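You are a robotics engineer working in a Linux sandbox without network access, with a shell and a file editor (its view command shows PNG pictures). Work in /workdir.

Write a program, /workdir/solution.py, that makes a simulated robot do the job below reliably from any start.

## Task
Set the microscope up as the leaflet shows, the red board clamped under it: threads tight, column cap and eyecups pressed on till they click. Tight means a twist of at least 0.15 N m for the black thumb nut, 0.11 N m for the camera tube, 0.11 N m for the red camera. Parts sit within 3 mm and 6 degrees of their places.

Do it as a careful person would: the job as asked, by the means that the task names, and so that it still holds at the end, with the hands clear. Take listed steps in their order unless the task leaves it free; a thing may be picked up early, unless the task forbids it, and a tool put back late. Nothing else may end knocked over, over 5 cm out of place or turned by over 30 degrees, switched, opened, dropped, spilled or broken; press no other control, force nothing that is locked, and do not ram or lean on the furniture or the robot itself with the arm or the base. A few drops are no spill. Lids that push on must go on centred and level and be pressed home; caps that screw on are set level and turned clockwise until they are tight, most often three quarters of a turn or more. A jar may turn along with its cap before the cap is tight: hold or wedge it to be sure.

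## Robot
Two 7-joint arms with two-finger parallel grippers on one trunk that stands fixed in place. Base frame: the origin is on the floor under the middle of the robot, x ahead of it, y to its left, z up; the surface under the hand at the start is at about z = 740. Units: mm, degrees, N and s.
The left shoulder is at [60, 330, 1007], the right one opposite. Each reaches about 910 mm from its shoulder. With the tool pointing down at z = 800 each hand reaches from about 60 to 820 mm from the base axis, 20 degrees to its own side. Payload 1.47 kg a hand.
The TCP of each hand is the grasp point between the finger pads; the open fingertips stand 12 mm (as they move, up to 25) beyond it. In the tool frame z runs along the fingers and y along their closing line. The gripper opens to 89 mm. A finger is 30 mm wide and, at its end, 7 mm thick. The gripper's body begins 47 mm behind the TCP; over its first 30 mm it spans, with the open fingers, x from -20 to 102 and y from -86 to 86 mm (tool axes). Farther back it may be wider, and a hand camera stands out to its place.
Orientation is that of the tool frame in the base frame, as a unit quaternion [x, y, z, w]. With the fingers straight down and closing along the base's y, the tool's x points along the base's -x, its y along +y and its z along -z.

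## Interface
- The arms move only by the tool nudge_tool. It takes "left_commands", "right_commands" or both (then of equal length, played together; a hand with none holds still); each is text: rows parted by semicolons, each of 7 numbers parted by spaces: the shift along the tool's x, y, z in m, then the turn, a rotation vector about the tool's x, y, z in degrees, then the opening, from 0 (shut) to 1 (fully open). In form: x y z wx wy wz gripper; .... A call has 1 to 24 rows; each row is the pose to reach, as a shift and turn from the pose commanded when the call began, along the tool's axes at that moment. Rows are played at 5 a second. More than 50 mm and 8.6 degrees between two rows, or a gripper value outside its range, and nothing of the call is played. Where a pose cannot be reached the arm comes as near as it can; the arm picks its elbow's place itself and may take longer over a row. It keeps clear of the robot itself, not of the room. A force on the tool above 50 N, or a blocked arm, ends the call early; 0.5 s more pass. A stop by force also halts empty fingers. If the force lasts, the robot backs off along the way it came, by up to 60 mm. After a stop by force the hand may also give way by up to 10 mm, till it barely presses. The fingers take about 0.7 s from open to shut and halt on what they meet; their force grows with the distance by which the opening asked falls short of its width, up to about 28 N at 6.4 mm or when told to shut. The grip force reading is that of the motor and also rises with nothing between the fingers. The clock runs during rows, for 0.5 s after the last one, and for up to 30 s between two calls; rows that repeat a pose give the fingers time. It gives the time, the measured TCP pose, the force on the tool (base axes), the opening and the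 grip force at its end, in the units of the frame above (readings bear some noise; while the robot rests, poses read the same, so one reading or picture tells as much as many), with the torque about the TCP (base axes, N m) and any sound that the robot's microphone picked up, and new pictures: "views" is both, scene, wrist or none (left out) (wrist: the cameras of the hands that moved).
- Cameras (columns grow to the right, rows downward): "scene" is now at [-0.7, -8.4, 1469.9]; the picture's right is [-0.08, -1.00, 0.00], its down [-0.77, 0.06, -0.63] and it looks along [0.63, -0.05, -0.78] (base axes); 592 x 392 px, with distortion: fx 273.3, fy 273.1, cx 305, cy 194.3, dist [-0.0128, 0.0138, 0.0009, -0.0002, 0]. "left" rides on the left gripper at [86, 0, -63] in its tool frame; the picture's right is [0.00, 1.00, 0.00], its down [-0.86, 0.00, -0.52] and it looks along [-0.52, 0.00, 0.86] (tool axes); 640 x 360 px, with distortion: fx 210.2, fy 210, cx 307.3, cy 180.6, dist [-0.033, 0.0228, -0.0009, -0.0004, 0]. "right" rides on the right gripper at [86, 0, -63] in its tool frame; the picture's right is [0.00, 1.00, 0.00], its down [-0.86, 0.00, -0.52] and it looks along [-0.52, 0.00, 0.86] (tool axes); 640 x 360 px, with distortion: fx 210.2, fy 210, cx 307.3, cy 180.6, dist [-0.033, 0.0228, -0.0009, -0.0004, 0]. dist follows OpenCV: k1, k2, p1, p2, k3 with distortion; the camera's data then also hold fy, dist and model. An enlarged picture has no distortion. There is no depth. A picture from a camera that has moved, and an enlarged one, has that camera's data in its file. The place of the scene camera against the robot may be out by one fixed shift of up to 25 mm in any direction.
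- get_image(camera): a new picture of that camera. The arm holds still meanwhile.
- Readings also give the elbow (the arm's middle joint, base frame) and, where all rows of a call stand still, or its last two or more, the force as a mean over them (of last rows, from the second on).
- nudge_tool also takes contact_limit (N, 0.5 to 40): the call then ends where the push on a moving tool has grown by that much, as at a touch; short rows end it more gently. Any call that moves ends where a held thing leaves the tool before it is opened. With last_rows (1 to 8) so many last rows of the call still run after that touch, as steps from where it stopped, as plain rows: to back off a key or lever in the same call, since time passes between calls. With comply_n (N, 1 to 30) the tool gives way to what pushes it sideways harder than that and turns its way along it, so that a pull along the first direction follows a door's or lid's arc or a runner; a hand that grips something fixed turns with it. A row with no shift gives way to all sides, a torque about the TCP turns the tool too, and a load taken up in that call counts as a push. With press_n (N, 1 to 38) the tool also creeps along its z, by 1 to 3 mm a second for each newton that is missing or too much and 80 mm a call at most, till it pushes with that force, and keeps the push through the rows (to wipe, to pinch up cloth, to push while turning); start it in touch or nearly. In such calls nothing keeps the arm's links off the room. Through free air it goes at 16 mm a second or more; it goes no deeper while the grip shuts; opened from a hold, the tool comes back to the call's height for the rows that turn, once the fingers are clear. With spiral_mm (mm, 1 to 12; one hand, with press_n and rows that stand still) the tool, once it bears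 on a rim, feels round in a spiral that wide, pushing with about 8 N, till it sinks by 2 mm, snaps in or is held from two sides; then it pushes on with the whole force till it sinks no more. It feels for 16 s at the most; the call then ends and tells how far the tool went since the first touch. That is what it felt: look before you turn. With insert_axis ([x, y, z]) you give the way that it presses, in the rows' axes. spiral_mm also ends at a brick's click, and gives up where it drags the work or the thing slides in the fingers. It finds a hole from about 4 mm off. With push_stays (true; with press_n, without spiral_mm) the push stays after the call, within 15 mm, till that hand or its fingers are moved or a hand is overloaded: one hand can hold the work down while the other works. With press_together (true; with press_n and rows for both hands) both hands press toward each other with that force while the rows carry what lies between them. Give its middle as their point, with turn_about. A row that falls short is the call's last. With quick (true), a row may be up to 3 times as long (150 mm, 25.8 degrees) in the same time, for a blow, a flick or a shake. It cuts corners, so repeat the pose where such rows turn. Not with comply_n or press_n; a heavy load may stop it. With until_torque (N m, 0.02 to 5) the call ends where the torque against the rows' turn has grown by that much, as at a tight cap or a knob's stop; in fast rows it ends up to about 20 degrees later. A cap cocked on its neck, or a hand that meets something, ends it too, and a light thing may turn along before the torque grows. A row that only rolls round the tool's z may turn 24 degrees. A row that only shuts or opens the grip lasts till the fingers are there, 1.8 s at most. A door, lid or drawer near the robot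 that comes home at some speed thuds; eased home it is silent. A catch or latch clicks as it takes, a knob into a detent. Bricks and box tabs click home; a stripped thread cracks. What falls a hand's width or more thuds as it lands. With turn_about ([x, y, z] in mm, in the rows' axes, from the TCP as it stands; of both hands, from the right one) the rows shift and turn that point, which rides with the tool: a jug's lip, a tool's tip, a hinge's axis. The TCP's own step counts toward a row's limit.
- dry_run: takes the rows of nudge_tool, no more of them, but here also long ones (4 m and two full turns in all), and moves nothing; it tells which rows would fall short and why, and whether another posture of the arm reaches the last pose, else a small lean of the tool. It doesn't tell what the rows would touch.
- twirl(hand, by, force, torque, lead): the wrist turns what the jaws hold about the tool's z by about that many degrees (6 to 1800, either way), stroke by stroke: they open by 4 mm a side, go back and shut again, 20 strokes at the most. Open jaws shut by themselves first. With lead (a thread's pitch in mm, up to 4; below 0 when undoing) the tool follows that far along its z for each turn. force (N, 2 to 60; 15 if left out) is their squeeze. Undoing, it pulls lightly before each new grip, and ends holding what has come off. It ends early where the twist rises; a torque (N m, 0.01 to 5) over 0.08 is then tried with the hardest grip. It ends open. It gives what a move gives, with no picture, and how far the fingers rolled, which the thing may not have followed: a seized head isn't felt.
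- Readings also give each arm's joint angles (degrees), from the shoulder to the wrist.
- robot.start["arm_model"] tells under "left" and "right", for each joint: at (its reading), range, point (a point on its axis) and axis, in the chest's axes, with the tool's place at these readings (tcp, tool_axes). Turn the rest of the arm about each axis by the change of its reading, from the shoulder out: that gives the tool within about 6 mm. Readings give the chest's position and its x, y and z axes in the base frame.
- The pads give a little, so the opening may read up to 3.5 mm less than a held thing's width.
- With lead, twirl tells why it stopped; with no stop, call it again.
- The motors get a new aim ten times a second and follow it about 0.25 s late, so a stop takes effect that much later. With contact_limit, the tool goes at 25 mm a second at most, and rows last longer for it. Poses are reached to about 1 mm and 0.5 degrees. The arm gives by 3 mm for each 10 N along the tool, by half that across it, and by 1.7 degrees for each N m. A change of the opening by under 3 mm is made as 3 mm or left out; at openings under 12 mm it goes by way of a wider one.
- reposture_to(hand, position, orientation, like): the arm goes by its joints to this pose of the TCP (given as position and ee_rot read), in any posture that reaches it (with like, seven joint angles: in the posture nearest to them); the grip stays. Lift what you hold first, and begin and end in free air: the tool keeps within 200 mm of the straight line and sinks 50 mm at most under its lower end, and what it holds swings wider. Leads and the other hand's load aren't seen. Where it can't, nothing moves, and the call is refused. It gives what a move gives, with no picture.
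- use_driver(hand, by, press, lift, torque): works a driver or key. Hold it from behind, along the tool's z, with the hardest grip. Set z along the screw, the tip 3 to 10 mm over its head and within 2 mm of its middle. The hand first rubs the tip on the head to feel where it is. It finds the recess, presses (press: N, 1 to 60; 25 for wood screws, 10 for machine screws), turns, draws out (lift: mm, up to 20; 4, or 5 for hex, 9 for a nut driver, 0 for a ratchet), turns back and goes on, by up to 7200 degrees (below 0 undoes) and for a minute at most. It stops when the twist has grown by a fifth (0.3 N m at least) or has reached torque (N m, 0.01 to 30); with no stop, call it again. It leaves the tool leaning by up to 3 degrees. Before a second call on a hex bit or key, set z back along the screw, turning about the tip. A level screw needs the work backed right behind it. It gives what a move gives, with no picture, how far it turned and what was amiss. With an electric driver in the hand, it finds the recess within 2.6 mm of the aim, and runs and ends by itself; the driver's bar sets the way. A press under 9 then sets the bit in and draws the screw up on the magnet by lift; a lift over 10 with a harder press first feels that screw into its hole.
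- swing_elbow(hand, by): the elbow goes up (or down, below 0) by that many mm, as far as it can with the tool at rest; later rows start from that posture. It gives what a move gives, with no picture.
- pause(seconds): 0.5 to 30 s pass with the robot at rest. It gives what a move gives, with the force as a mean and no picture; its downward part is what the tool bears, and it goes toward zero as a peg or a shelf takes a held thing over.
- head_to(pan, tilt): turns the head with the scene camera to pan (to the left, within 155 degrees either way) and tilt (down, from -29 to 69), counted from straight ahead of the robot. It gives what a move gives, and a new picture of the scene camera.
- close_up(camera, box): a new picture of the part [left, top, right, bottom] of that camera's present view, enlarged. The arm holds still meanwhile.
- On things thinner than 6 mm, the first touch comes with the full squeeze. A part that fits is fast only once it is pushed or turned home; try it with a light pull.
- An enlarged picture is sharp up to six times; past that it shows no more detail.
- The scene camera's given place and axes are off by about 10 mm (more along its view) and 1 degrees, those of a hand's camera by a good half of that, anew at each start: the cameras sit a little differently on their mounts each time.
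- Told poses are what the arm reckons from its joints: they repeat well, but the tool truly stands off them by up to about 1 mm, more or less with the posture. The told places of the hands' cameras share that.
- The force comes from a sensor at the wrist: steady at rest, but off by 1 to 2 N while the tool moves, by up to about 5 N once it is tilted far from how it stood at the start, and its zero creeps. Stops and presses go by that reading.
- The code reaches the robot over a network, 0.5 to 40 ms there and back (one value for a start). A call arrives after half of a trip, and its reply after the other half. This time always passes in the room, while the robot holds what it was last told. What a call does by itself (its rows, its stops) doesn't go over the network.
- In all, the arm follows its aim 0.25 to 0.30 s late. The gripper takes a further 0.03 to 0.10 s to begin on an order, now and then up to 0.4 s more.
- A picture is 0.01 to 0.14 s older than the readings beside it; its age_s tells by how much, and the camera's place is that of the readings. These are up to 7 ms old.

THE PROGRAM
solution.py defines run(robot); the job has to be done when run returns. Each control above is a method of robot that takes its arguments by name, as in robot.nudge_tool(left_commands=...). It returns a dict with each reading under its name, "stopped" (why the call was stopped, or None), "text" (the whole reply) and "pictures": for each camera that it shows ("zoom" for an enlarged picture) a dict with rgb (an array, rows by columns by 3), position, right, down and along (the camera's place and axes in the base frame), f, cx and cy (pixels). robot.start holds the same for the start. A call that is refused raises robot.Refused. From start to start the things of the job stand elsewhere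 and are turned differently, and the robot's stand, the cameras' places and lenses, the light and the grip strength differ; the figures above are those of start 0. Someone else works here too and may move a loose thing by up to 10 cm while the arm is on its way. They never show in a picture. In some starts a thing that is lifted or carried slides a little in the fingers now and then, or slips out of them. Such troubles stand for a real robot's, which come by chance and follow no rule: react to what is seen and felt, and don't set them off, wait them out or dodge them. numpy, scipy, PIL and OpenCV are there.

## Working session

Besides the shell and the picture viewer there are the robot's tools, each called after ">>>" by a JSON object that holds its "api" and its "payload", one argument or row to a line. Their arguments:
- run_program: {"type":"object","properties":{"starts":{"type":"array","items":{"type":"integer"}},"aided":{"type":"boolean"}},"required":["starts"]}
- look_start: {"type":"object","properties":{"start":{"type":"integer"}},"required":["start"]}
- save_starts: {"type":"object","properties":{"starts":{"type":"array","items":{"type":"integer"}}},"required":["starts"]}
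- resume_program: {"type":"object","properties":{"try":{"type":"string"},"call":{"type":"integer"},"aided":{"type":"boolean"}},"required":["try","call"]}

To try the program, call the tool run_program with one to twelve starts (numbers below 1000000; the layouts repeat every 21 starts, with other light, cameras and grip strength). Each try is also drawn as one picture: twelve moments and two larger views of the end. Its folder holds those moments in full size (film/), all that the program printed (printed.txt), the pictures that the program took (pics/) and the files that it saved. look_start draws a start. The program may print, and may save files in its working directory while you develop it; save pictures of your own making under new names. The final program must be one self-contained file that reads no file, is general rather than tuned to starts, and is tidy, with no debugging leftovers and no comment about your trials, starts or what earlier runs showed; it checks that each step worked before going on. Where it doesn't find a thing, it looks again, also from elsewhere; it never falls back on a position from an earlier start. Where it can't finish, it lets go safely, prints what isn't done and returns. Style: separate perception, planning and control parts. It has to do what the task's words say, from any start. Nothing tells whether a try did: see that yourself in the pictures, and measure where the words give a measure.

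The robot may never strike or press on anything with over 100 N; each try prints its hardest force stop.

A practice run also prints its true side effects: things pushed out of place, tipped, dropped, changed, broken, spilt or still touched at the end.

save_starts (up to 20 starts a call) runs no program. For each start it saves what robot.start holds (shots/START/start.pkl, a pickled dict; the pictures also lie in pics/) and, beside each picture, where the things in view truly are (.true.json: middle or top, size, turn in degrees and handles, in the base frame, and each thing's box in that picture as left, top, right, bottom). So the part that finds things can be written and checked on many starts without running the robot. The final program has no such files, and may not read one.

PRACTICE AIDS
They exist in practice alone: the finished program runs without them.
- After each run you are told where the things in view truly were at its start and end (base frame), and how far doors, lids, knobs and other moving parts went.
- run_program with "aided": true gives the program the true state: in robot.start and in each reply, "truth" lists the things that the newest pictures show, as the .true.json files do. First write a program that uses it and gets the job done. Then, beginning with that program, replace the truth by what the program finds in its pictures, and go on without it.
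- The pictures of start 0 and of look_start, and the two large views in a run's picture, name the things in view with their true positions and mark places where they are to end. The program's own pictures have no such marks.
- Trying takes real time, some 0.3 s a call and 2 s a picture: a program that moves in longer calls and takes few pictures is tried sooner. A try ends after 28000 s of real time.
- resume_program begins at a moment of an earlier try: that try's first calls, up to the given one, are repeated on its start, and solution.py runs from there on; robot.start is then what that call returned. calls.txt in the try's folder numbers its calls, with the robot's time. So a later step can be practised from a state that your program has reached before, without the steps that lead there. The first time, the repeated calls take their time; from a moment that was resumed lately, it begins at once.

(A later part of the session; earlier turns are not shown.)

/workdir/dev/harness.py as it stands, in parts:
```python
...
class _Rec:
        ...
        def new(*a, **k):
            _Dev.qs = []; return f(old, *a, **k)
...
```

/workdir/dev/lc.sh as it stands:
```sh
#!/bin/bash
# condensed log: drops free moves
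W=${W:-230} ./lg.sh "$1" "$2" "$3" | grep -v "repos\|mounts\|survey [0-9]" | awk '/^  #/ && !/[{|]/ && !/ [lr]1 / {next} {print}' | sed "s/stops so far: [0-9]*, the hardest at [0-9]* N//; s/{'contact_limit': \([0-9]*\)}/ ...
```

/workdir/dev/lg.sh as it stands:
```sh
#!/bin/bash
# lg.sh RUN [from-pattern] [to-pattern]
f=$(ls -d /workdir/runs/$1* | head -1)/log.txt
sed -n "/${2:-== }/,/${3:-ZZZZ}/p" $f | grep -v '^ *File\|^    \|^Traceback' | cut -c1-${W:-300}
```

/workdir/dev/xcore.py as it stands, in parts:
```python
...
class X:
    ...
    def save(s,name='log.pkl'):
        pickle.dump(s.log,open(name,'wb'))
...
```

```bash
cd /workdir/dev; for s in 2 4; do W=200 ./lc.sh 018_start$s "== left eyecup" "== tube" | grep -v "stand True.*q(0.[345]" | head -48; done
```

```text
== left eyecup  call 667  real 1715s
 plan 6.1s eyecup right w35 g0/0.0 (452,-124,740 l0 r209 o49)>(538,-9,1048 l31 r195 o42)
 refit eyecup True (450.9 -124.6 747.0) tilt 0.0 d (-2.0 -0.4 -0.0) a0.0 q(0.92 0.91) s161
 refit eyecup True (451.5 -124.1 747.0) tilt 0.0 d (0.6 0.5 0.0) a0.0 q(0.76 0.89) s162
  #673 t1340 r11 p(451.5 -124.1 767.9) F(-0.8 0.7 0.2) T(-0.13 -0.11 -0.01) w48.4 g0 c6 
  #674 t1341 r1 p(451.5 -124.0 767.9) F(-0.9 0.7 0.2) T(-0.13 -0.13 0.00) w30.1 g1  
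  #675 t1343 r8 p(451.8 -124.1 806.7) F(-0.6 0.9 -0.1) T(-0.15 -0.07 -0.02) w30.1 g1 c18 
 held True (-0.3 0.1 0.8 -0.0 -0.0 -0.0) q(0.37 0.39 0.32 0.40) s163
 placed eyepiece (-0.2 0.9 -0.1 1.0 0.5 -0.1) q(0.39) s166
  #680 t1354 r13 p(524.6 -9.6 1073.3) F(-1.1 0.6 0.2) T(-0.11 -0.09 -0.07) w35.6 g16 c5 row13 TOUCH
 lower left -0.5
 insert True (0.5 0.8 -0.3)
  #681 t1355 r5 p(525.4 -8.3 1073.2) F(-5.3 0.7 6.5) T(-0.17 -0.14 -0.10) w35.6 g15 {'press_n': 8} 
  #683 t1358 r1 p(525.6 -10.2 1070.8) F(-0.8 0.9 -0.6) T(-0.13 -0.15 -0.08) w41.6 g0  
  #685 t1360 r1 p(503.6 -9.6 1108.6) F(-1.2 0.8 -0.2) T(-0.12 -0.17 -0.07) w24.5 g0  
  #687 t1365 r13 p(518.7 -8.8 1082.8) F(-1.3 1.3 0.2) T(-0.17 -0.17 -0.11) w24.5 g0 c5 row13 TOUCH
 lower left 0.3
  #688 t1368 r10 p(521.0 -6.4 1081.9) F(-8.1 0.5 10.1) T(-0.24 -0.14 -0.17) w25.6 g2 {'press_n': 14} heard: snap
 placed eyecup (-2.5 2.1 -1.0 -1.4 -1.2 0.0) q(0.79) s167
 placed eyecup (-2.5 1.9 -1.4 -1.5 -1.2 0.3) q(0.78) s168
 !! TROUBLE it does not sit in its place
 check felt (1.2 -0.5 -0.0 -0.4 -0.4 0.0) seen (4.3 -0.9 -1.3 0.3 1.4 0.0) at (536.8 -6.1 1054.3)
  #697 t1380 r1 p(548.2 -82.8 1129.7) F(-1.2 0.9 0.3) T(-0.14 -0.08 -0.15) w88.4 g0  
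  #698 t1382 r6 p(554.8 -117.8 1165.0) F(-1.3 0.9 0.2) T(-0.14 -0.09 -0.16) w88.4 g0 c15 
 plan 22.0s eyecup right w35 g0/0.5 (540,-6,1048 l30 r150 o49)>(539,-8,1048 l30 r195 o42)
 refit eyecup True (537.4 -6.5 1054.6) tilt 30.7 d (0.6 -0.4 0.4) a0.3 q(0.79 0.33 0.78) s193
 refit eyecup True (537.3 -6.5 1054.6) tilt 30.8 d (-0.1 -0.0 -0.0) a0.3 q(0.78 0.30 0.78) s194
  #735 t1460 r11 p(525.0 -5.9 1075.9) F(-0.4 0.9 -0.5) T(-0.14 -0.08 -0.08) w49.7 g0 c6 
  #736 t1462 r1 p(524.9 -5.9 1076.0) F(-0.3 1.0 -0.4) T(-0.15 -0.05 -0.08) w34.7 g14  
  #737 t1463 r7 p(508.6 -5.0 1102.4) F(-0.5 0.3 -1.4) T(-0.06 -0.11 -0.03) w34.7 g14 c18 
 held True (0.5 0.0 0.3 -0.0 0.3 0.0) q(0.62) s195
 placed eyepiece (-0.6 -0.4 -0.0 0.2 -0.2 0.1) q(0.11) s198
  #742 t1470 r13 p(514.3 -5.6 1090.2) F(-1.0 0.8 -1.1) T(-0.12 -0.14 -0.06) w34.4 g13 c5 row2 TOUCH
 lower left 15.4
  #743 t1471 r1 p(514.3 -5.7 1090.5) F(-0.8 0.7 -1.1) T(-0.11 -0.11 -0.06) w34.4 g13  
  #744 t1481 r3 p(519.7 -3.1 1078.4) F(-1.2 0.9 -0.4) T(-0.01 -0.17 -0.02) w34.0 g13 {'press_n': 10, 'spiral_mm': 4} the right tool went since the first touch: [3.0, 1.0, -10.1] | stopped in row
 insert True (-1.2 6.0 2.1)
  #745 t1482 r5 p(520.9 -1.5 1077.9) F(-4.8 0.5 4.7) T(-0.06 -0.13 -0.06) w34.0 g13 {'press_n': 8} 
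  #749 t1487 r1 p(520.6 -2.4 1077.5) F(-1.1 0.4 -0.4) T(-0.07 -0.16 -0.05) w42.5 g0  
  #753 t1495 r13 p(518.8 -2.4 1081.8) F(-3.2 0.6 2.0) T(-0.16 -0.18 -0.11) w25.2 g0 c5 
 lower left -1.2
  #754 t1497 r10 p(520.3 -0.1 1082.0) F(-8.0 -0.5 11.0) T(-0.23 -0.14 -0.18) w25.9 g2 {'press_n': 14} 
  #755 t1500 r10 p(522.3 3.1 1081.9) F(-14.9 -0.1 21.0) T(-0.27 -0.14 -0.23) w27.2 g5 {'press_n': 26} 
  #756 t1502 r10 p(524.2 7.1 1081.3) F(-20.1 1.8 31.5) T(-0.42 -0.14 -0.31) w27.5 g8 {'press_n': 38} 
  #761 t1509 r1 p(503.1 -2.8 1108.4) F(-0.9 0.6 -0.6) T(-0.08 -0.15 -0.06) w25.6 g0  
  #763 t1513 r13 p(519.3 -2.3 1080.7) F(-0.9 0.8 -0.5) T(-0.11 -0.14 -0.08) w25.6 g0 c5 
 lower left -2.4
  #764 t1516 r10 p(523.0 0.5 1080.5) F(-6.9 0.4 12.6) T(-0.24 -0.24 -0.15) w26.5 g2 {'press_n': 14} 
== left eyecup  call 564  real 1561s
 plan 5.2s eyecup right w35 g7/0.6 (404,-254,740 l7 r169 o49)>(541,-108,1048 l21 r213 o42)
 refit eyecup True (404.6 -255.2 747.0) tilt 0.0 d (0.6 -0.8 -0.0) a0.0 q(0.87 0.85) s105
 refit eyecup True (404.3 -254.3 747.0) tilt 0.0 d (-0.3 1.0 -0.0) a0.0 q(0.59 0.83) s106
  #569 t1164 r1 p(411.5 -251.5 804.3) F(-0.8 0.0 -0.7) T(0.01 -0.12 0.01) w48.8 g0  
  #570 t1167 r11 p(407.3 -252.7 770.1) F(-0.2 -0.4 -0.8) T(0.05 -0.02 0.00) w48.8 g0 c6 
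  #571 t1168 r1 p(407.2 -252.7 770.2) F(-0.8 -0.3 -0.5) T(0.04 -0.06 0.01) w30.0 g1  
  #572 t1170 r8 p(406.6 -253.5 809.6) F(-0.2 0.1 -1.0) T(-0.01 -0.01 0.00) w30.3 g0 c18 
 held True (-0.5 0.1 0.6 -0.0 0.3 -0.0) q(0.40 0.43 0.23 0.18) s107
 placed eyepiece (-0.4 -0.4 0.1 0.0 0.4 -0.0) q(0.50) s110
  #577 t1182 r13 p(528.9 -106.5 1078.0) F(-1.4 0.1 -0.3) T(0.02 -0.11 0.02) w34.8 g12 c5 row13 TOUCH
 lower left 1.4
 insert True (-0.4 0.7 1.3)
  #578 t1183 r5 p(529.6 -105.8 1077.7) F(-5.8 1.3 5.1) T(-0.03 -0.10 -0.01) w34.8 g13 {'press_n': 8} 
  #581 t1186 r1 p(530.1 -106.6 1076.9) F(-0.5 0.0 -0.8) T(0.00 -0.11 -0.01) w42.2 g0  
  #585 t1193 r13 p(521.4 -106.0 1083.9) F(-1.2 -0.5 0.0) T(0.04 -0.12 0.03) w24.8 g0 c5 row13 TOUCH
 lower left 1.8
  #586 t1196 r10 p(523.1 -104.7 1082.5) F(-9.4 -0.7 10.3) T(-0.09 -0.15 -0.08) w25.5 g2 {'press_n': 14} heard: snap
 placed eyecup (-2.1 0.7 -0.4 0.7 -1.1 -0.0) q(0.83) s111
 placed eyecup (-2.2 0.8 -0.2 0.7 -1.0 0.4) q(0.79) s112
 !! TROUBLE it does not sit in its place
 check felt (-0.5 0.5 -0.0 0.2 -0.0 -0.0) seen (-2.5 1.9 -0.2 0.6 -1.2 -0.0) at (538.7 -104.8 1054.5)
  #596 t1210 r1 p(467.3 -132.6 1128.7) F(-0.6 -0.4 -0.4) T(0.05 -0.10 0.01) w88.8 g0  
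  #597 t1213 r6 p(434.5 -145.2 1164.3) F(-0.3 -0.2 -0.9) T(0.05 -0.13 0.00) w88.8 g0 c15 
 plan 13.4s eyecup right w35 g7/0.8 (542,-105,1048 l25 r174 o49)>(540,-107,1047 l21 r212 o42)
 refit eyecup True (539.1 -105.4 1054.6) tilt 30.8 d (0.4 -0.5 0.1) a0.2 q(0.85 0.36 0.85) s133
 refit eyecup True (538.9 -105.0 1054.7) tilt 30.8 d (-0.2 0.4 0.1) a0.0 q(0.77 0.33 0.82) s134
  #634 t1309 r1 p(513.6 -96.4 1108.7) F(-0.8 -0.1 -0.5) T(0.01 -0.16 0.01) w48.8 g0  
  #635 t1312 r11 p(527.8 -101.9 1076.8) F(-0.8 0.0 -1.0) T(-0.03 -0.18 0.01) w48.8 g0 c6 
  #636 t1314 r1 p(527.7 -102.0 1076.9) F(-0.8 0.1 -0.8) T(-0.04 -0.17 0.00) w35.5 g16  
  #637 t1316 r7 p(512.7 -100.9 1104.0) F(-0.6 0.1 -1.9) T(-0.04 -0.16 0.01) w35.5 g17 c18 
 held True (-0.3 0.2 0.1 -0.0 -0.1 -0.0) q(0.64) s135
 placed eyepiece (0.1 0.9 -0.1 -0.3 0.3 -0.0) q(0.09) s138
  #642 t1324 r13 p(529.0 -103.8 1077.9) F(-0.6 -0.3 -0.2) T(-0.05 -0.13 -0.02) w35.5 g17 c5 row13 TOUCH
 lower left -0.0
 insert True (0.3 -0.1 0.1)
  #643 t1326 r5 p(529.5 -102.8 1077.4) F(-5.9 -0.6 5.1) T(-0.09 -0.11 -0.06) w35.5 g16 {'press_n': 8} 
  #646 t1329 r1 p(529.6 -103.4 1076.5) F(-1.1 0.0 -0.7) T(-0.01 -0.19 0.01) w41.4 g0  
  #650 t1336 r13 p(523.0 -103.1 1083.1) F(-1.1 -0.5 -0.2) T(-0.02 -0.15 -0.01) w24.8 g1 c5 row13 TOUCH
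 lower left 0.3
  #651 t1338 r10 p(525.3 -101.6 1082.8) F(-8.8 -1.2 10.6) T(-0.15 -0.18 -0.12) w25.5 g2 {'press_n': 14} 
  #652 t1341 r10 p(529.4 -98.0 1080.8) F(-12.7 1.4 21.5) T(0.02 -0.19 -0.02) w28.1 g8 {'press_n': 26} 
  #653 t1344 r10 p(533.3 -91.8 1079.0) F(-17.2 6.4 32.8) T(0.48 -0.11 0.19) w27.4 g6 {'press_n': 38} 
  #659 t1351 r1 p(508.4 -101.9 1108.8) F(-0.9 -0.3 -1.1) T(0.03 -0.21 0.02) w24.8 g0  
  #661 t1355 r13 p(524.3 -103.0 1080.2) F(-0.8 0.0 -0.8) T(-0.01 -0.18 0.00) w24.8 g0 c5 
 lower left -2.8
  #662 t1358 r10 p(528.6 -97.0 1076.9) F(-8.1 4.7 10.6) T(0.26 0.00 0.11) w26.3 g3 {'press_n': 14} 
  #663 t1360 r10 p(530.3 -94.4 1075.3) F(-15.9 4.7 20.3) T(0.33 0.15 0.12) w28.5 g12 {'press_n': 26} 
```

```bash
cd /workdir/dev; export OMP_NUM_THREADS=1 OPENBLAS_NUM_THREADS=1; python3 shm.py 018_start0:232r,282r,371r,286 2>&1 | tail -3; cat shm.py
```

```text
"""shm.py RUN:shot[r] ... [gN] [cN]: overlays from several runs"""
from sh import *
g=1.5; ims=[]; C=3
for a in sys.argv[1:]:
    if a[0]=='g': g=float(a[1:]); continue
    if a[0]=='c': C=int(a[1:]); continue
    r,k=a.split(':'); R=rec(r)
    for k in k.split(','):
        s=R['shots'][int(k.rstrip('r'))]; v=view_of_shot(r,R,s); T=[Thing(KINDS[n],f) for n,f in s['things']]; O=[Thing(KINDS[n],f) for n,f in s['others']]
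        im=overlay(v,[] if k[-1]=='r' else T,others=O,gain=g); im=cv2.resize(im,(560,315),interpolation=cv2.INTER_AREA); cv2.putText(im,'%s %s %s'%(r,k,s['tag']),(4,14),0,.5,(255,255,0),1); ims.append(im)
mont(ims,min(len(ims),C))
```

View /tmp/m.png

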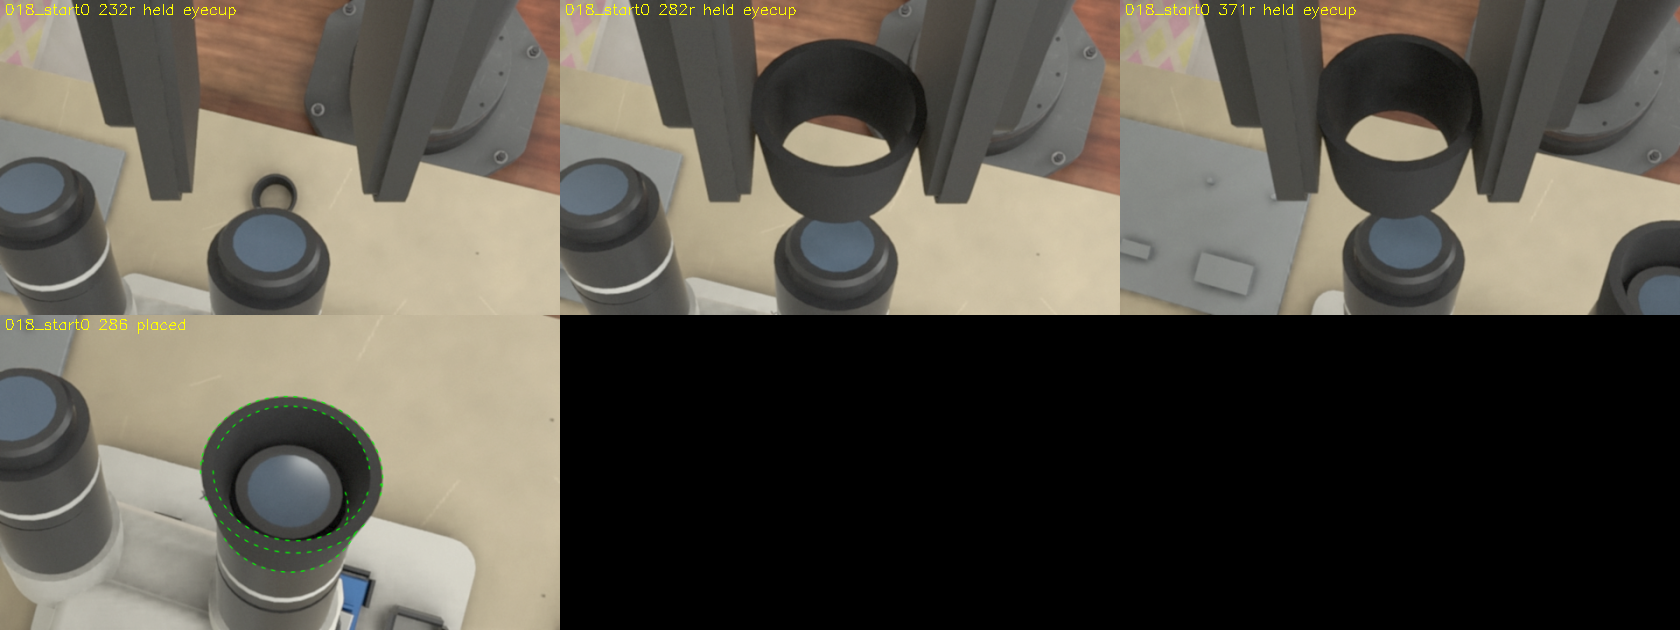

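```bash
cd /workdir/dev; W=420 ./lc.sh 018_start0 "== tube" | grep -v "stand True.*q(0.[345]" | head -44; for s in 3 5; do W=330 ./lc.sh 018_start$s "== tube" | grep -v "stand True.*q(0.[345]" | head -24; done
```

```text
== tube  call 970  real 2282s
 plan 4.1s tube right w29 g27/2.4 (682,-290,754 l61 r137 o43)>(612,-90,1012 l28 r-11 o36)
 refit tube True (665.4 -300.3 754.4) tilt 90.0 d (1.3 0.2 0.0) a1.9 q(0.63 0.57) s376
 refit tube True (664.6 -300.5 754.4) tilt 90.0 d (-0.8 -0.2 0.0) a0.2 q(0.62 0.54) s377
  #975 t2010 r1 p(626.9 -325.0 787.2) F(0.6 -0.2 0.6) T(-0.07 0.12 0.08) w42.4 g0  
  #976 t2012 r11 p(653.0 -308.2 770.2) F(0.5 -0.2 0.8) T(-0.08 0.12 0.09) w42.4 g0 c6 
  #977 t2014 r1 p(652.9 -308.1 770.2) F(0.2 -0.1 0.9) T(-0.07 0.12 0.09) w28.8 g28  
  #978 t2016 r9 p(653.2 -307.3 809.8) F(0.4 -0.4 0.0) T(-0.06 0.09 0.09) w28.8 g28 c18 
 held True (0.9 -0.1 -0.0 0.0 1.4 0.0) q(0.67) s378
 placed head (-0.2 -1.1 0.3 -0.6 0.1 0.1) q(0.40) s381
  #984 t2035 r14 p(600.7 -99.6 1052.1) F(1.1 -0.3 1.0) T(-0.06 0.05 0.03) w28.8 g28 c5 row9 TOUCH
 lower left 4.7
 insert True (0.6 -0.1 4.7)
 screw calls 984-1057 strokes 10 angle 48 went (-0.1 1.6 -4.5) twists 1 4 4 6 2 4 4 2 4 0 3 -5 -2 2 2 2 2 4 8 6 7 6 6 6 6 7 7 0 3 6 6 3 2 F (-0 -1 -0) (-1 -1 -2) (-2 0 -0) (-0 0 -0) (-2 1 -0)
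  #1058 t2144 r1 p(598.4 -89.4 1048.6) F(0.4 -0.2 -0.1) T(0.00 0.04 0.03) w35.9 g0  
 placed tube (0.1 0.8 -1.1 -1.1 -0.7 0.6) q(0.60) s382
 check felt (-0.6 -1.0 0.2 0.0 -0.0 -0.0) seen (-1.4 -0.7 -1.1 0.4 -1.2 -0.0) at (611.3 -92.4 1033.1)
== camera  call 1062  real 2664s
 plan 1.0s camera right w46 g14/0.6 (745,-552,740 l14 r215 o60)>(610,-92,1047 l15 r122 o69)
 refit camera True (745.5 -550.3 761.5) tilt 0.0 d (0.4 2.2 -0.0) a1.0 q(0.98 0.69) s383
 refit camera True (744.6 -550.5 761.5) tilt 0.0 d (-0.9 -0.2 0.0) a0.1 q(0.69 0.86) s384
  #1068 t2166 r1 p(737.2 -541.9 810.2) F(0.2 -0.2 -0.1) T(0.01 0.03 0.02) w59.6 g0  
  #1069 t2170 r11 p(743.3 -548.3 775.4) F(0.1 -0.3 0.1) T(0.03 0.02 0.03) w59.6 g0 c6 
  #1070 t2171 r1 p(743.4 -548.5 775.7) F(0.0 -0.2 0.0) T(0.06 0.07 0.03) w46.0 g27  
  #1071 t2174 r9 p(743.4 -548.7 816.1) F(0.2 -0.4 -1.3) T(0.03 0.01 0.03) w46.0 g28 c18 
 held True (1.4 -0.2 27.6 0.1 -55.7 -0.1) q(0.35 0.36 0.48 0.43) s385
 placed tube (0.4 0.0 -0.0 -0.0 -0.1 0.0) q(0.23) s388
  #1077 t2189 r14 p(601.9 -121.1 1097.9) F(0.1 0.0 1.2) T(-0.14 0.04 0.05) w46.0 g28 c5 row8 TOUCH
 lower left 7.4
 insert True (-0.2 -0.5 7.4)
 screw calls 1077-1099 strokes 0 angle 80 went (0.0 -0.0 0.0) twists -6 2 3 1 2 -0 5 12 2 3 3 1 2 -6 1 4 3 8 1 -2 2 2 F 
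  #1100 t2209 r1 p(580.1 -91.3 1097.7) F(0.3 -0.3 0.0) T(-0.02 0.01 0.06) w69.3 g0  
 placed camera (-1.8 0.5 0.0 0.1 -0.9 -0.7) q(0.15) s389
 !! TROUBLE the arm did not get there
 check felt (-0.0 -0.3 7.7 -0.1 -0.5 10.2) seen (-0.0 -0.3 -0.0 -0.1 -0.5 10.2) at (610.1 -92.9 1068.8)
  #1104 t2216 r1 p(588.5 -147.1 1159.3) F(0.2 -0.3 0.3) T(0.00 0.05 0.07) w88.8 g0  
  #1105 t2218 r6 p(581.2 -154.3 1172.2) F(0.5 0.1 0.2) T(-0.06 0.08 0.05) w88.8 g0 c15 right hand out of reach, approached as far as the arm can: row 3 (row 3: joint 6 at its end (1 is at the shoulder); short by 9.0 mm and 0.0 degrees)
 !! TROUBLE the arm did not get there
  #1107 t2222 r4 p(424.2 -334.9 1111.4) F(0.3 -0.2 -0.2) T(0.01 0.05 0.04) w88.8 g0 c15 right hand out of reach, approached as far as the arm can: row 1 (row 1: joint 6, 7 at its end (1 is at the shoulder); short by 7.0 mm and 0.0 degrees)
  #1108 t2223 r1 p(424.3 -335.0 1111.3) F(0.4 -0.2 -0.2) T(0.01 0.06 0.04) w88.8 g0  
  #1109 t2224 r6 p(423.2 -334.9 1114.5) F(0.4 -0.2 0.0) T(0.01 0.05 0.04) w88.8 g0 c15 right hand out of reach, approached as far as the arm can: row 1 (row 1: joint 6, 7 at its end (1 is at the shoulder); short by 5.0 mm and 0.0 degrees)
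 !! TROUBLE the arm did not get there
  #1111 t2226 r4 p(421.1 -334.5 1115.9) F(0.2 -0.2 -0.2) T(0.02 0.02 0.03) w88.8 g0 c15 right hand out of reach, approached as far as the arm can: row 1 (row 1: joint 6, 7 at its end (1 is at the shoulder); short by 7.0 mm and 0.0 degrees)
  #1112 t2226 r1 p(421.1 -334.6 1115.7) F(0.3 -0.3 -0.1) T(0.02 0.04 0.04) w88.8 g0  
== tube  call 1167  real 2731s
 plan 6.7s tube right w29 g27/2.4 (684,-307,754 l62 r230 o43)>(614,-90,1011 l28 r-7 o36)
 refit tube True (666.1 -296.5 754.4) tilt 90.0 d (-0.6 0.8 0.0) a0.6 q(0.75 0.68) s388
 refit tube True (665.7 -296.6 754.4) tilt 90.0 d (-0.4 -0.2 0.0) a0.3 q(0.70 0.60) s389
  #1173 t2251 r1 p(626.9 -274.4 786.3) F(0.8 -0.2 -1.2) T(-0.04 -0.08 -0.05) w43.2 g0  
  #1174 t2254 r11 p(654.0 -290.3 770.9) F(0.9 -0.1 -1.2) T(-0.05 -0.07 -0.07) w43.2 g0 c6 
  #1175 t2255 r1 p(654.0 -290.2 771.0) F(1.0 -0.2 -1.1) T(-0.05 -0.05 -0.08) w29.7 g28  
  #1176 t2257 r8 p(654.1 -289.8 810.6) F(0.9 0.0 -2.1) T(-0.09 -0.08 -0.10) w29.7 g28 c18 
 !! TROUBLE the arm did not get there
 held True (0.3 0.0 0.0 -0.0 2.2 0.0) q(0.66) s390
  #1184 t2291 r14 p(654.1 -289.5 771.5) F(0.8 0.2 -0.9) T(-0.08 -0.08 -0.10) w29.7 g28 c5 row14 TOUCH
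 lower left 0.7
  #1185 t2292 r1 p(654.2 -289.6 771.5) F(0.9 0.3 -1.3) T(-0.08 -0.06 -0.12) w42.3 g0  
 plan 7.6s tube right w29 g27/2.4 (683,-306,754 l61 r230 o43)>(614,-90,1010 l28 r-8 o36)
 refit tube True (665.5 -294.8 754.4) tilt 90.0 d (-0.2 1.9 -0.0) a1.1 q(0.70 0.63) s415
 refit tube True (665.8 -294.9 754.4) tilt 90.0 d (0.3 -0.1 0.0) a0.0 q(0.63 0.57) s416
  #1224 t2364 r11 p(653.7 -287.6 770.5) F(1.0 0.1 -0.9) T(-0.06 -0.03 -0.09) w43.2 g0 c6 
  #1225 t2365 r1 p(653.7 -288.0 770.6) F(0.9 -0.1 -0.9) T(-0.06 -0.03 -0.09) w29.2 g28  
  #1226 t2367 r8 p(654.0 -288.6 810.5) F(1.1 -0.1 -1.8) T(-0.05 -0.03 -0.08) w29.2 g28 c18 
 !! TROUBLE the arm did not get there
 held True (-0.4 -0.0 -0.2 0.1 1.4 -0.0) q(0.64) s417
  #1234 t2400 r14 p(653.3 -288.4 771.0) F(1.0 0.3 -0.7) T(-0.07 -0.05 -0.10) w29.2 g28 c5 row14 TOUCH
 lower left 0.1
  #1235 t2401 r1 p(653.3 -288.4 771.0) F(1.1 0.1 -1.0) T(-0.06 -0.03 -0.09) w43.2 g0  
== tube  call 817  real 1806s
 plan 4.6s tube right w29 g22/2.2 (474,-457,754 l67 r68 o43)>(615,60,1011 l22 r-29 o36)
 refit tube True (461.9 -475.4 754.4) tilt 90.0 d (-2.5 0.5 0.0) a0.1 q(0.59 0.57) s174
 refit tube True (462.0 -475.4 754.4) tilt 90.0 d (0.0 0.0 -0.0) a0.0 q(0.60 0.57) s175
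  #822 t1399 r2 p(430.2 -535.3 792.2) F(1.0 -0.9 1.0) T(-0.03 0.11 0.17) w42.8 g0  the right forearm leant on something, up to 59 N | hardest press of base, trunk or arm so far: 58 N | stops so far: 1 | row2 the arm was blocked (forearm on something outside); the commanded pose is now the measured
  #823 t1401 r17 p(436.9 -527.3 788.6) F(1.1 -0.8 0.6) T(0.01 0.09 0.17) w42.8 g0 c6 the right forearm leant on something, up to 44 N | hardest press of base, trunk or arm so far: 58 N | stops so far: 2 | row7 the arm was blocked (forearm on something outside); the commanded pose
 !! TROUBLE the fingers met something
  #824 t1402 r1 p(436.9 -527.4 788.7) F(1.0 -0.7 0.7) T(0.00 0.09 0.16) w52.0 g0  the right forearm leant on something, up to 10 N | hardest press of base, trunk or arm so far: 58 N | stops so far: 2
  #825 t1404 r5 p(426.8 -543.9 799.9) F(0.9 -1.1 0.7) T(0.01 0.09 0.16) w52.0 g0 c15 hardest press of base, trunk or arm so far: 58 N | stops so far: 2 | row4 TOUCH
  #826 t1408 r20 p(300.1 -478.7 1059.2) F(0.0 -1.4 0.3) T(0.23 -0.01 -0.01) w52.0 g0  hardest press of base, trunk or arm so far: 58 N | stops so far: 2
  #828 t1411 l9 p(516.5 510.6 1050.4) F(-1.1 -0.6 -0.5) T(0.11 -0.15 0.04) w88.8 g0  hardest press of base, trunk or arm so far: 58 N | stops so far: 2
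  #830 t1413 l6 p(516.0 300.0 1050.5) F(-0.6 -0.6 0.0) T(0.12 -0.07 0.04) w88.8 g0  hardest press of base, trunk or arm so far: 58 N | stops so far: 2
  #832 t1414 l3 p(516.1 214.9 1050.3) F(-1.1 -0.3 -0.2) T(0.06 -0.15 0.04) w88.8 g0  hardest press of base, trunk or arm so far: 58 N | stops so far: 2
  #834 t1416 l5 p(684.7 139.5 1050.2) F(-0.6 -1.0 0.0) T(0.15 -0.07 0.05) w88.8 g0  hardest press of base, trunk or arm so far: 58 N | stops so far: 2
  #836 t1418 l5 p(685.0 298.9 1050.8) F(-0.3 -1.3 0.1) T(0.21 -0.03 0.08) w88.8 g0  hardest press of base, trunk or arm so far: 58 N | stops so far: 2
  #838 t1420 l6 p(684.8 510.1 1049.9) F(-0.8 -1.1 0.1) T(0.16 -0.08 0.06) w88.8 g0  hardest press of base, trunk or arm so far: 58 N | stops so far: 2
  #840 t1422 l11 p(299.4 478.3 1060.6) F(-0.9 -0.9 0.0) T(0.14 -0.12 0.03) w88.8 g0  hardest press of base, trunk or arm so far: 58 N | stops so far: 2
  #842 t1426 r9 p(516.5 -559.3 1050.3) F(-0.1 -1.1 0.8) T(0.18 -0.03 -0.02) w88.8 g0  hardest press of base, trunk or arm so far: 58 N | stops so far: 2
  #844 t1428 r6 p(515.7 -338.6 1049.7) F(-0.3 -1.0 0.5) T(0.16 -0.05 0.00) w88.8 g0  hardest press of base, trunk or arm so far: 58 N | stops so far: 2
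  #846 t1430 r6 p(516.8 -120.2 1049.6) F(0.0 -1.4 0.3) T(0.21 -0.02 0.00) w88.8 g0  hardest press of base, trunk or arm so far: 58 N | stops so far: 2
  #848 t1431 r5 p(684.8 -120.3 1049.5) F(0.0 -1.4 0.7) T(0.23 0.00 0.03) w88.8 g0  hardest press of base, trunk or arm so far: 58 N | stops so far: 2
  #850 t1433 r6 p(684.2 -339.3 1049.6) F(-0.1 -1.1 0.7) T(0.18 0.01 0.02) w88.8 g0  hardest press of base, trunk or arm so far: 58 N | stops so far: 2
  #852 t1435 r6 p(684.6 -559.4 1050.3) F(0.1 -0.8 0.6) T(0.16 0.03 0.01) w88.8 g0  hardest press of base, trunk or arm so far: 58 N | stops so far: 2
  #854 t1438 r11 p(299.8 -479.8 1058.2) F(0.0 -1.3 0.6) T(0.21 -0.01 -0.01) w88.8 g0  hardest press of base, trunk or arm so far: 58 N | stops so far: 2
```

```bash
cd /workdir; python3 -c "
from PIL import Image
ims=[Image.open(f'runs/018_start{s}/film.png').crop((0,600,640,1000)).resize((960,600),Image.LANCZOS).crop((60,40,960,480)) for s in (0,1,3,5)]
m=Image.new('RGB',(1800,880))
for i,im in enumerate(ims): m.paste(im,((i%2)*900,(i//2)*440))
m.save('/tmp/m.png')"
```

```text
(no output)
```

View /tmp/m.png

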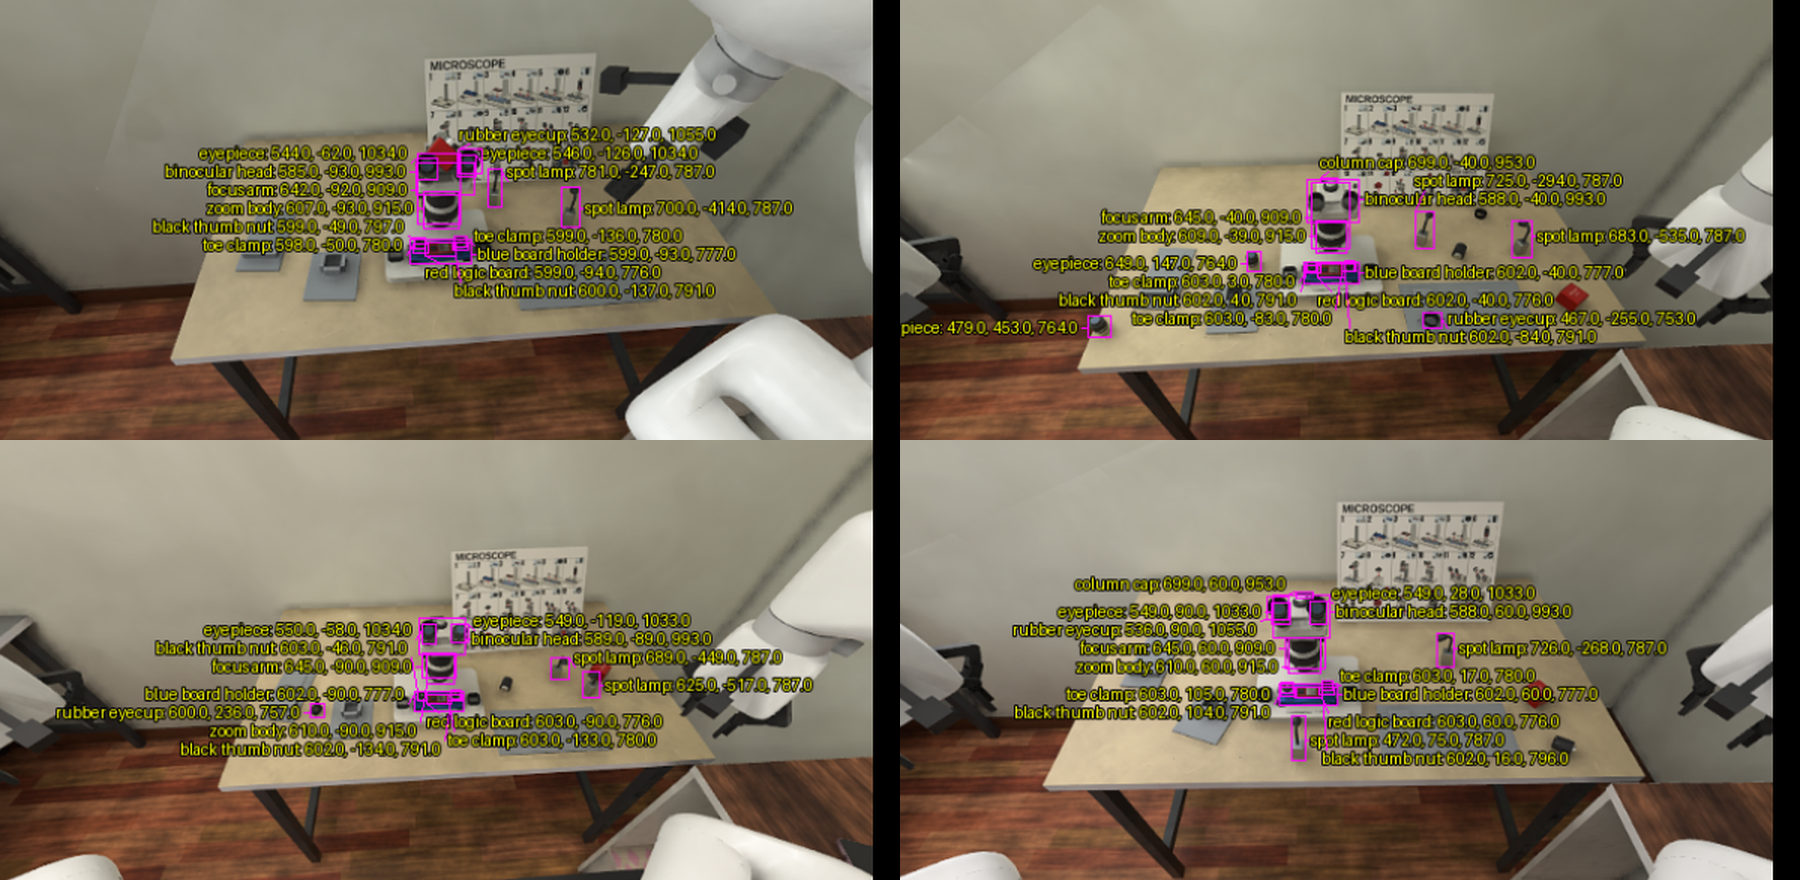

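```bash
cd /workdir/dev; for s in 0 2 3 4 5; do W=200 ./lc.sh 018_start$s "== head" "== left eyep" | sed -n '/ held /,/ check /p' | head -14; echo; done; W=170 ./lc.sh 018_start3 "== left eyecup" "== tube" | grep -v "^  #\|stand"
```

```text
 held True (-0.8 -0.2 2.4 0.1 0.3 -0.2) q(0.63) s211
 stand True base (599.7 -91.8 740.0 0.0 -0.0 1.6) q(0.39) s213
 placed zoom (0.7 -0.1 -0.1 0.2 -0.8 -0.4) q(0.58) s214
  #616 t1303 r21 p(610.2 -91.8 1017.6) F(-1.0 0.3 -4.0) T(-0.08 -0.01 -0.01) w54.0 g28 c5 row9 TOUCH
 lower left 16.5
  #617 t1303 r1 p(610.4 -91.9 1017.8) F(-0.1 0.4 -4.4) T(-0.08 -0.04 0.00) w54.0 g28  
  #618 t1307 r3 p(609.4 -92.1 999.7) F(-0.5 0.1 -2.8) T(-0.04 -0.02 0.02) w54.0 g28 {'press_n': 10, 'spiral_mm': 4} the right tool went since the first touch: [0.1, -0.5, -16.9] | stopped in row
 insert True (-0.9 -0.2 -1.4)
  #619 t1308 r1 p(609.4 -92.2 999.9) F(0.2 0.3 -0.6) T(-0.06 0.02 0.01) w60.5 g0  
 placed head (-0.5 0.5 -1.2 0.0 -0.3 0.4) q(0.52) s215
 check felt (-2.1 -0.4 -1.1 -0.3 1.3 -0.0) seen (-2.6 0.1 -1.2 -0.2 1.1 0.4) at (586.2 -91.9 994.1)

 held True (0.6 0.0 -0.6 -0.1 -0.0 -0.0) q(0.32 0.37 0.31 0.11) s110
 stand True base (602.5 -40.6 740.0 -0.0 -0.0 0.2) q(0.52) s112
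 placed zoom (-1.1 0.2 0.1 0.1 0.8 -0.2) q(0.59) s113
  #568 t1138 l21 p(612.3 -41.7 1013.0) F(-1.4 1.5 -2.3) T(-0.20 -0.02 -0.10) w54.0 g28 c5 row10 TOUCH
 lower left 15.4
  #569 t1139 l1 p(612.6 -40.5 1013.3) F(0.0 1.1 -3.2) T(-0.17 -0.05 -0.07) w54.0 g28  
  #570 t1143 l3 p(611.2 -40.9 996.0) F(0.0 1.4 -1.2) T(-0.16 0.01 -0.07) w54.0 g28 {'press_n': 10, 'spiral_mm': 4} the left tool went since the first touch: [-0.5, 0.0, -16.2] | stopped in row 3
 insert True (-1.3 0.2 -1.6)
  #571 t1144 l1 p(611.2 -41.0 996.2) F(-0.2 1.1 0.9) T(-0.16 0.02 -0.06) w60.5 g0  
 placed head (0.0 -0.6 -0.6 -0.2 -1.6 0.0) q(0.43) s114
 placed head (-0.7 -1.0 0.4 -0.3 -1.5 0.0) q(0.37) s115
 !! TROUBLE it does not sit in its place
 check felt (-1.1 0.2 -1.6 0.0 -0.2 -0.4) seen (-1.8 -0.7 0.4 -0.2 -1.8 -0.3) at (588.6 -41.3 994.2)
 held True (0.8 -0.0 -0.4 0.0 -0.2 -0.0) q(0.67) s142

 held True (-0.9 0.1 -0.2 -0.1 -0.7 0.1) q(0.36 0.35 0.20 0.07) s195
 stand True base (601.9 -90.1 740.0 -0.0 0.0 0.0) q(0.48) s197
 placed zoom (1.0 0.1 0.1 0.0 0.1 -0.4) q(0.52) s198
  #754 t1454 r21 p(611.9 -89.7 996.1) F(0.1 0.3 -3.5) T(-0.08 0.02 -0.02) w54.1 g28 c5 row21 TOUCH
 lower left -0.3
 insert True (0.4 0.0 -0.3)
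  #755 t1455 r1 p(611.7 -89.9 996.2) F(1.2 0.5 -0.5) T(-0.08 0.15 -0.03) w60.5 g0  
 placed head (-1.8 -0.3 -0.8 -0.5 -0.7 0.0) q(0.45) s199
 check felt (0.4 0.1 -0.3 0.1 -0.1 0.0) seen (-1.4 -0.2 -0.8 -0.4 -0.7 0.1) at (589.9 -89.4 993.1)

 held True (0.6 0.0 -0.8 -0.1 -0.5 0.1) q(0.54) s86
 stand True base (601.8 -141.7 740.0 0.0 -0.0 -0.2) q(0.49) s88
 placed zoom (0.6 -0.3 -0.0 -0.1 -0.3 -0.2) q(0.64) s89
  #520 t1057 r21 p(611.4 -141.3 1014.8) F(-1.7 0.0 -3.8) T(-0.01 -0.10 0.00) w54.0 g28 c5 row8 TOUCH
 lower left 18.7
  #521 t1058 r1 p(611.7 -141.3 1015.1) F(-1.4 -0.2 -4.0) T(0.00 -0.13 0.00) w54.0 g28  
  #522 t1062 r3 p(609.1 -140.9 995.7) F(-0.9 0.5 -3.6) T(-0.05 -0.18 0.01) w54.0 g28 {'press_n': 10, 'spiral_mm': 4} the right tool went since the first touch: [-2.3, -0.1, -18.9] | stopped in r
 insert True (-2.6 0.2 -0.4)
  #523 t1062 r1 p(609.1 -140.9 995.7) F(-0.6 0.0 -0.6) T(0.00 -0.12 0.01) w60.3 g0  
 placed head (0.6 -0.3 -0.6 -0.2 -0.2 -0.3) q(0.50) s90
 check felt (-3.0 -0.1 -0.3 -0.1 0.6 0.5) seen (-2.4 -0.4 -0.6 -0.3 0.3 0.2) at (589.2 -140.4 993.2)

 held True (-1.0 0.1 -0.8 -0.1 -0.3 -0.1) q(0.32 0.33 0.06 0.13) s109
 stand True base (601.7 59.0 740.0 0.0 0.0 0.3) q(0.42) s111
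 placed zoom (-1.0 -0.5 0.2 -0.1 1.1 0.4) q(0.51) s112
  #660 t1104 l21 p(610.7 59.3 1012.1) F(-2.2 -0.1 -2.7) T(0.05 -0.15 0.03) w54.1 g28 c5 row10 TOUCH
 lower left 15.7
  #661 t1105 l1 p(610.9 59.1 1012.3) F(-2.3 -0.2 -3.2) T(0.07 -0.16 0.03) w54.1 g28  
  #662 t1109 l3 p(610.1 59.1 995.9) F(-0.8 -0.1 -2.0) T(0.01 -0.12 0.03) w54.1 g28 {'press_n': 10, 'spiral_mm': 4} the left tool went since the first touch: [-0.8, 0.3, -16.5] | stopped in row 3
 insert True (-1.4 -0.2 -0.5)
  #663 t1110 l1 p(610.2 59.1 996.1) F(-0.7 -0.4 -0.4) T(0.05 -0.08 0.04) w60.5 g0  
 placed head (-1.7 0.2 -0.9 -0.0 -0.0 -0.4) q(0.45) s113
 placed head (-1.9 -0.2 -0.9 -0.4 0.3 0.0) q(0.48) s114
 !! TROUBLE it does not sit in its place
 check felt (-0.3 0.4 -0.7 0.8 -1.4 0.0) seen (-2.1 0.2 -1.0 0.4 -1.1 0.0) at (589.0 59.1 992.6)
 held True (0.5 0.0 -0.5 0.1 0.1 0.0) q(0.69) s141

== left eyecup  call 795  real 1859s
 plan 7.5s eyecup right w35 g0/0.0 (471,-181,740 l0 r135 o49)>(539,-58,1048 l30 r218 o42)
 refit eyecup True (471.1 -181.7 747.0) tilt 0.0 d (-0.5 0.2 -0.0) a0.0 q(0.84 0.83) s214
 refit eyecup True (471.1 -181.6 747.0) tilt 0.0 d (-0.0 0.2 -0.0) a0.0 q(0.84 0.84) s215
 held False (0.0 0.0 0.0 -0.0 0.0 0.0) q(0.09 0.09 0.23 0.29) s216
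 !! TROUBLE it is not in the fingers
 plan 3.5s eyecup right w35 g0/0.0 (470,-182,740 l0 r244 o49)>(538,-59,1048 l30 r218 o42)
 refit eyecup True (470.0 -181.2 747.0) tilt 0.0 d (-0.3 1.3 -0.0) a0.0 q(0.90 0.90) s241
 refit eyecup True (469.5 -181.4 747.0) tilt 0.0 d (-0.4 -0.2 -0.0) a0.0 q(0.79 0.87) s242
 held True (-0.2 0.0 3.6 0.0 -0.1 0.0) q(0.29 0.35 0.33 0.18) s243
 placed eyepiece (-0.3 0.3 0.0 -0.5 0.5 -0.0) q(0.48) s246
 lower left 0.8
 insert True (-0.1 0.6 0.9)
 lower left 0.5
 placed eyecup (-1.4 0.1 -0.4 0.3 -1.1 0.0) q(0.83) s247
 placed eyecup (-1.2 0.3 -0.1 0.3 -1.4 1.5) q(0.75) s248
 !! TROUBLE it does not sit in its place
 check felt (-1.1 0.7 -0.0 0.3 -0.1 -0.0) seen (-2.2 1.3 -0.1 0.3 -1.4 -0.0) at (536.5 -55.3 1055.2)
 plan 15.7s eyecup left w35 g0/0.5 (540,-55,1049 l30 r124 o49)>(539,-58,1048 l29 r228 o42)
 refit eyecup True (536.8 -56.2 1054.6) tilt 30.4 d (0.3 -0.9 -0.6) a0.4 q(0.88 0.27 0.89) s273
 refit eyecup True (537.0 -56.2 1054.9) tilt 30.4 d (0.2 0.0 0.2) a0.2 q(0.82 0.31 0.87) s274
 held True (-0.2 -0.0 -0.2 0.0 -0.2 -0.0) q(0.66) s275
 placed eyepiece (-0.1 0.3 -0.1 -0.8 0.1 -0.0) q(0.17) s278
 lower left 0.3
 insert True (-0.5 -0.5 0.1)
 lower left 0.8
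 lower left 0.9
 placed eyecup (1.1 -0.8 -0.2 1.8 -0.0 -0.0) q(0.81) s279
 check felt (-0.1 -0.5 0.0 -0.3 0.1 -0.0) seen (0.7 -1.6 -0.2 1.4 -0.4 -0.0) at (536.7 -57.8 1054.6)
== right eyecup  call 944  real 2237s
 plan 3.8s eyecup right w35 g7/0.6 (768,-276,740 l8 r5 o49)>(539,-119,1048 l21 r210 o42)
 refit eyecup True (767.3 -275.4 747.0) tilt 0.0 d (-0.9 0.8 -0.0) a0.0 q(0.88 0.87) s280
 refit eyecup True (767.3 -275.3 747.0) tilt 0.0 d (0.1 0.1 0.0) a0.0 q(0.86 0.87) s281
 held False (0.0 0.0 0.0 -0.0 -0.0 -0.0) q(0.12 0.13 0.22 0.00) s282
 !! TROUBLE it is not in the fingers
 plan 3.3s eyecup right w35 g14/0.8 (770,-273,740 l15 r138 o49)>(539,-120,1048 l14 r27 o42)
 refit eyecup True (769.3 -273.3 747.0) tilt 0.0 d (-1.4 0.1 -0.0) a0.0 q(0.90 0.78) s303
 refit eyecup True (769.5 -273.6 747.0) tilt 0.0 d (0.2 -0.3 0.0) a0.0 q(0.82 0.90) s304
 held False (0.0 -0.0 0.0 -0.0 0.0 -0.0) q(0.18 0.18 0.20 0.00) s305
 !! TROUBLE it is not in the fingers
 plan 2.9s eyecup right w35 g14/0.8 (770,-273,740 l15 r139 o49)>(538,-120,1048 l14 r27 o42)
 refit eyecup True (769.6 -273.1 747.0) tilt 0.0 d (-0.8 0.4 -0.0) a0.0 q(0.89 0.80) s330
 refit eyecup True (769.4 -273.0 747.0) tilt 0.0 d (-0.2 0.2 -0.0) a0.0 q(0.87 0.88) s331
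 held False (0.0 0.0 -0.0 0.0 0.0 -0.0) q(0.18 0.19 0.31 0.00) s332
 !! TROUBLE it is not in the fingers
 plan 3.2s eyecup right w35 g14/0.8 (770,-272,740 l15 r147 o49)>(539,-120,1048 l14 r27 o42)
 refit eyecup True (769.3 -272.1 747.0) tilt 0.0 d (-1.2 0.4 -0.0) a0.0 q(0.90 0.80) s357
 refit eyecup True (769.5 -272.2 747.0) tilt 0.0 d (0.2 -0.1 -0.0) a0.0 q(0.88 0.88) s358
 held False (0.0 0.0 0.0 0.0 0.0 0.0) q(0.19 0.20 0.24 0.00) s359
 !! TROUBLE it is not in the fingers
 plan 3.3s eyecup right w35 g14/0.8 (771,-272,740 l15 r142 o49)>(539,-120,1048 l14 r27 o42)
 refit eyecup True (770.7 -272.7 747.0) tilt 0.0 d (-1.0 -0.0 -0.0) a0.0 q(0.90 0.81) s380
 refit eyecup True (770.4 -272.4 747.0) tilt 0.0 d (-0.2 0.3 0.0) a0.0 q(0.83 0.91) s381
 held True (4.4 -0.0 1.4 0.0 2.6 0.0) q(0.33 0.33 0.35 0.00) s382
 placed eyepiece (-1.0 1.1 -0.0 1.0 -0.5 0.0) q(0.45) s385
 lower left 9.5
 insert True (4.2 -4.3 2.9)
 lower left -3.6
 lower left -3.2
 placed eyecup (1.9 2.5 -0.5 0.4 -0.2 -0.1) q(0.20) s386
 placed eyecup (4.4 3.7 -0.3 -1.9 0.3 0.3) q(0.30) s387
 check felt (5.7 5.5 -0.0 -0.3 -1.2 0.0) seen (1.4 1.6 -0.4 1.6 -1.5 -0.0) at (536.7 -120.0 1055.6)
== tube  call 1167  real 2731s
```

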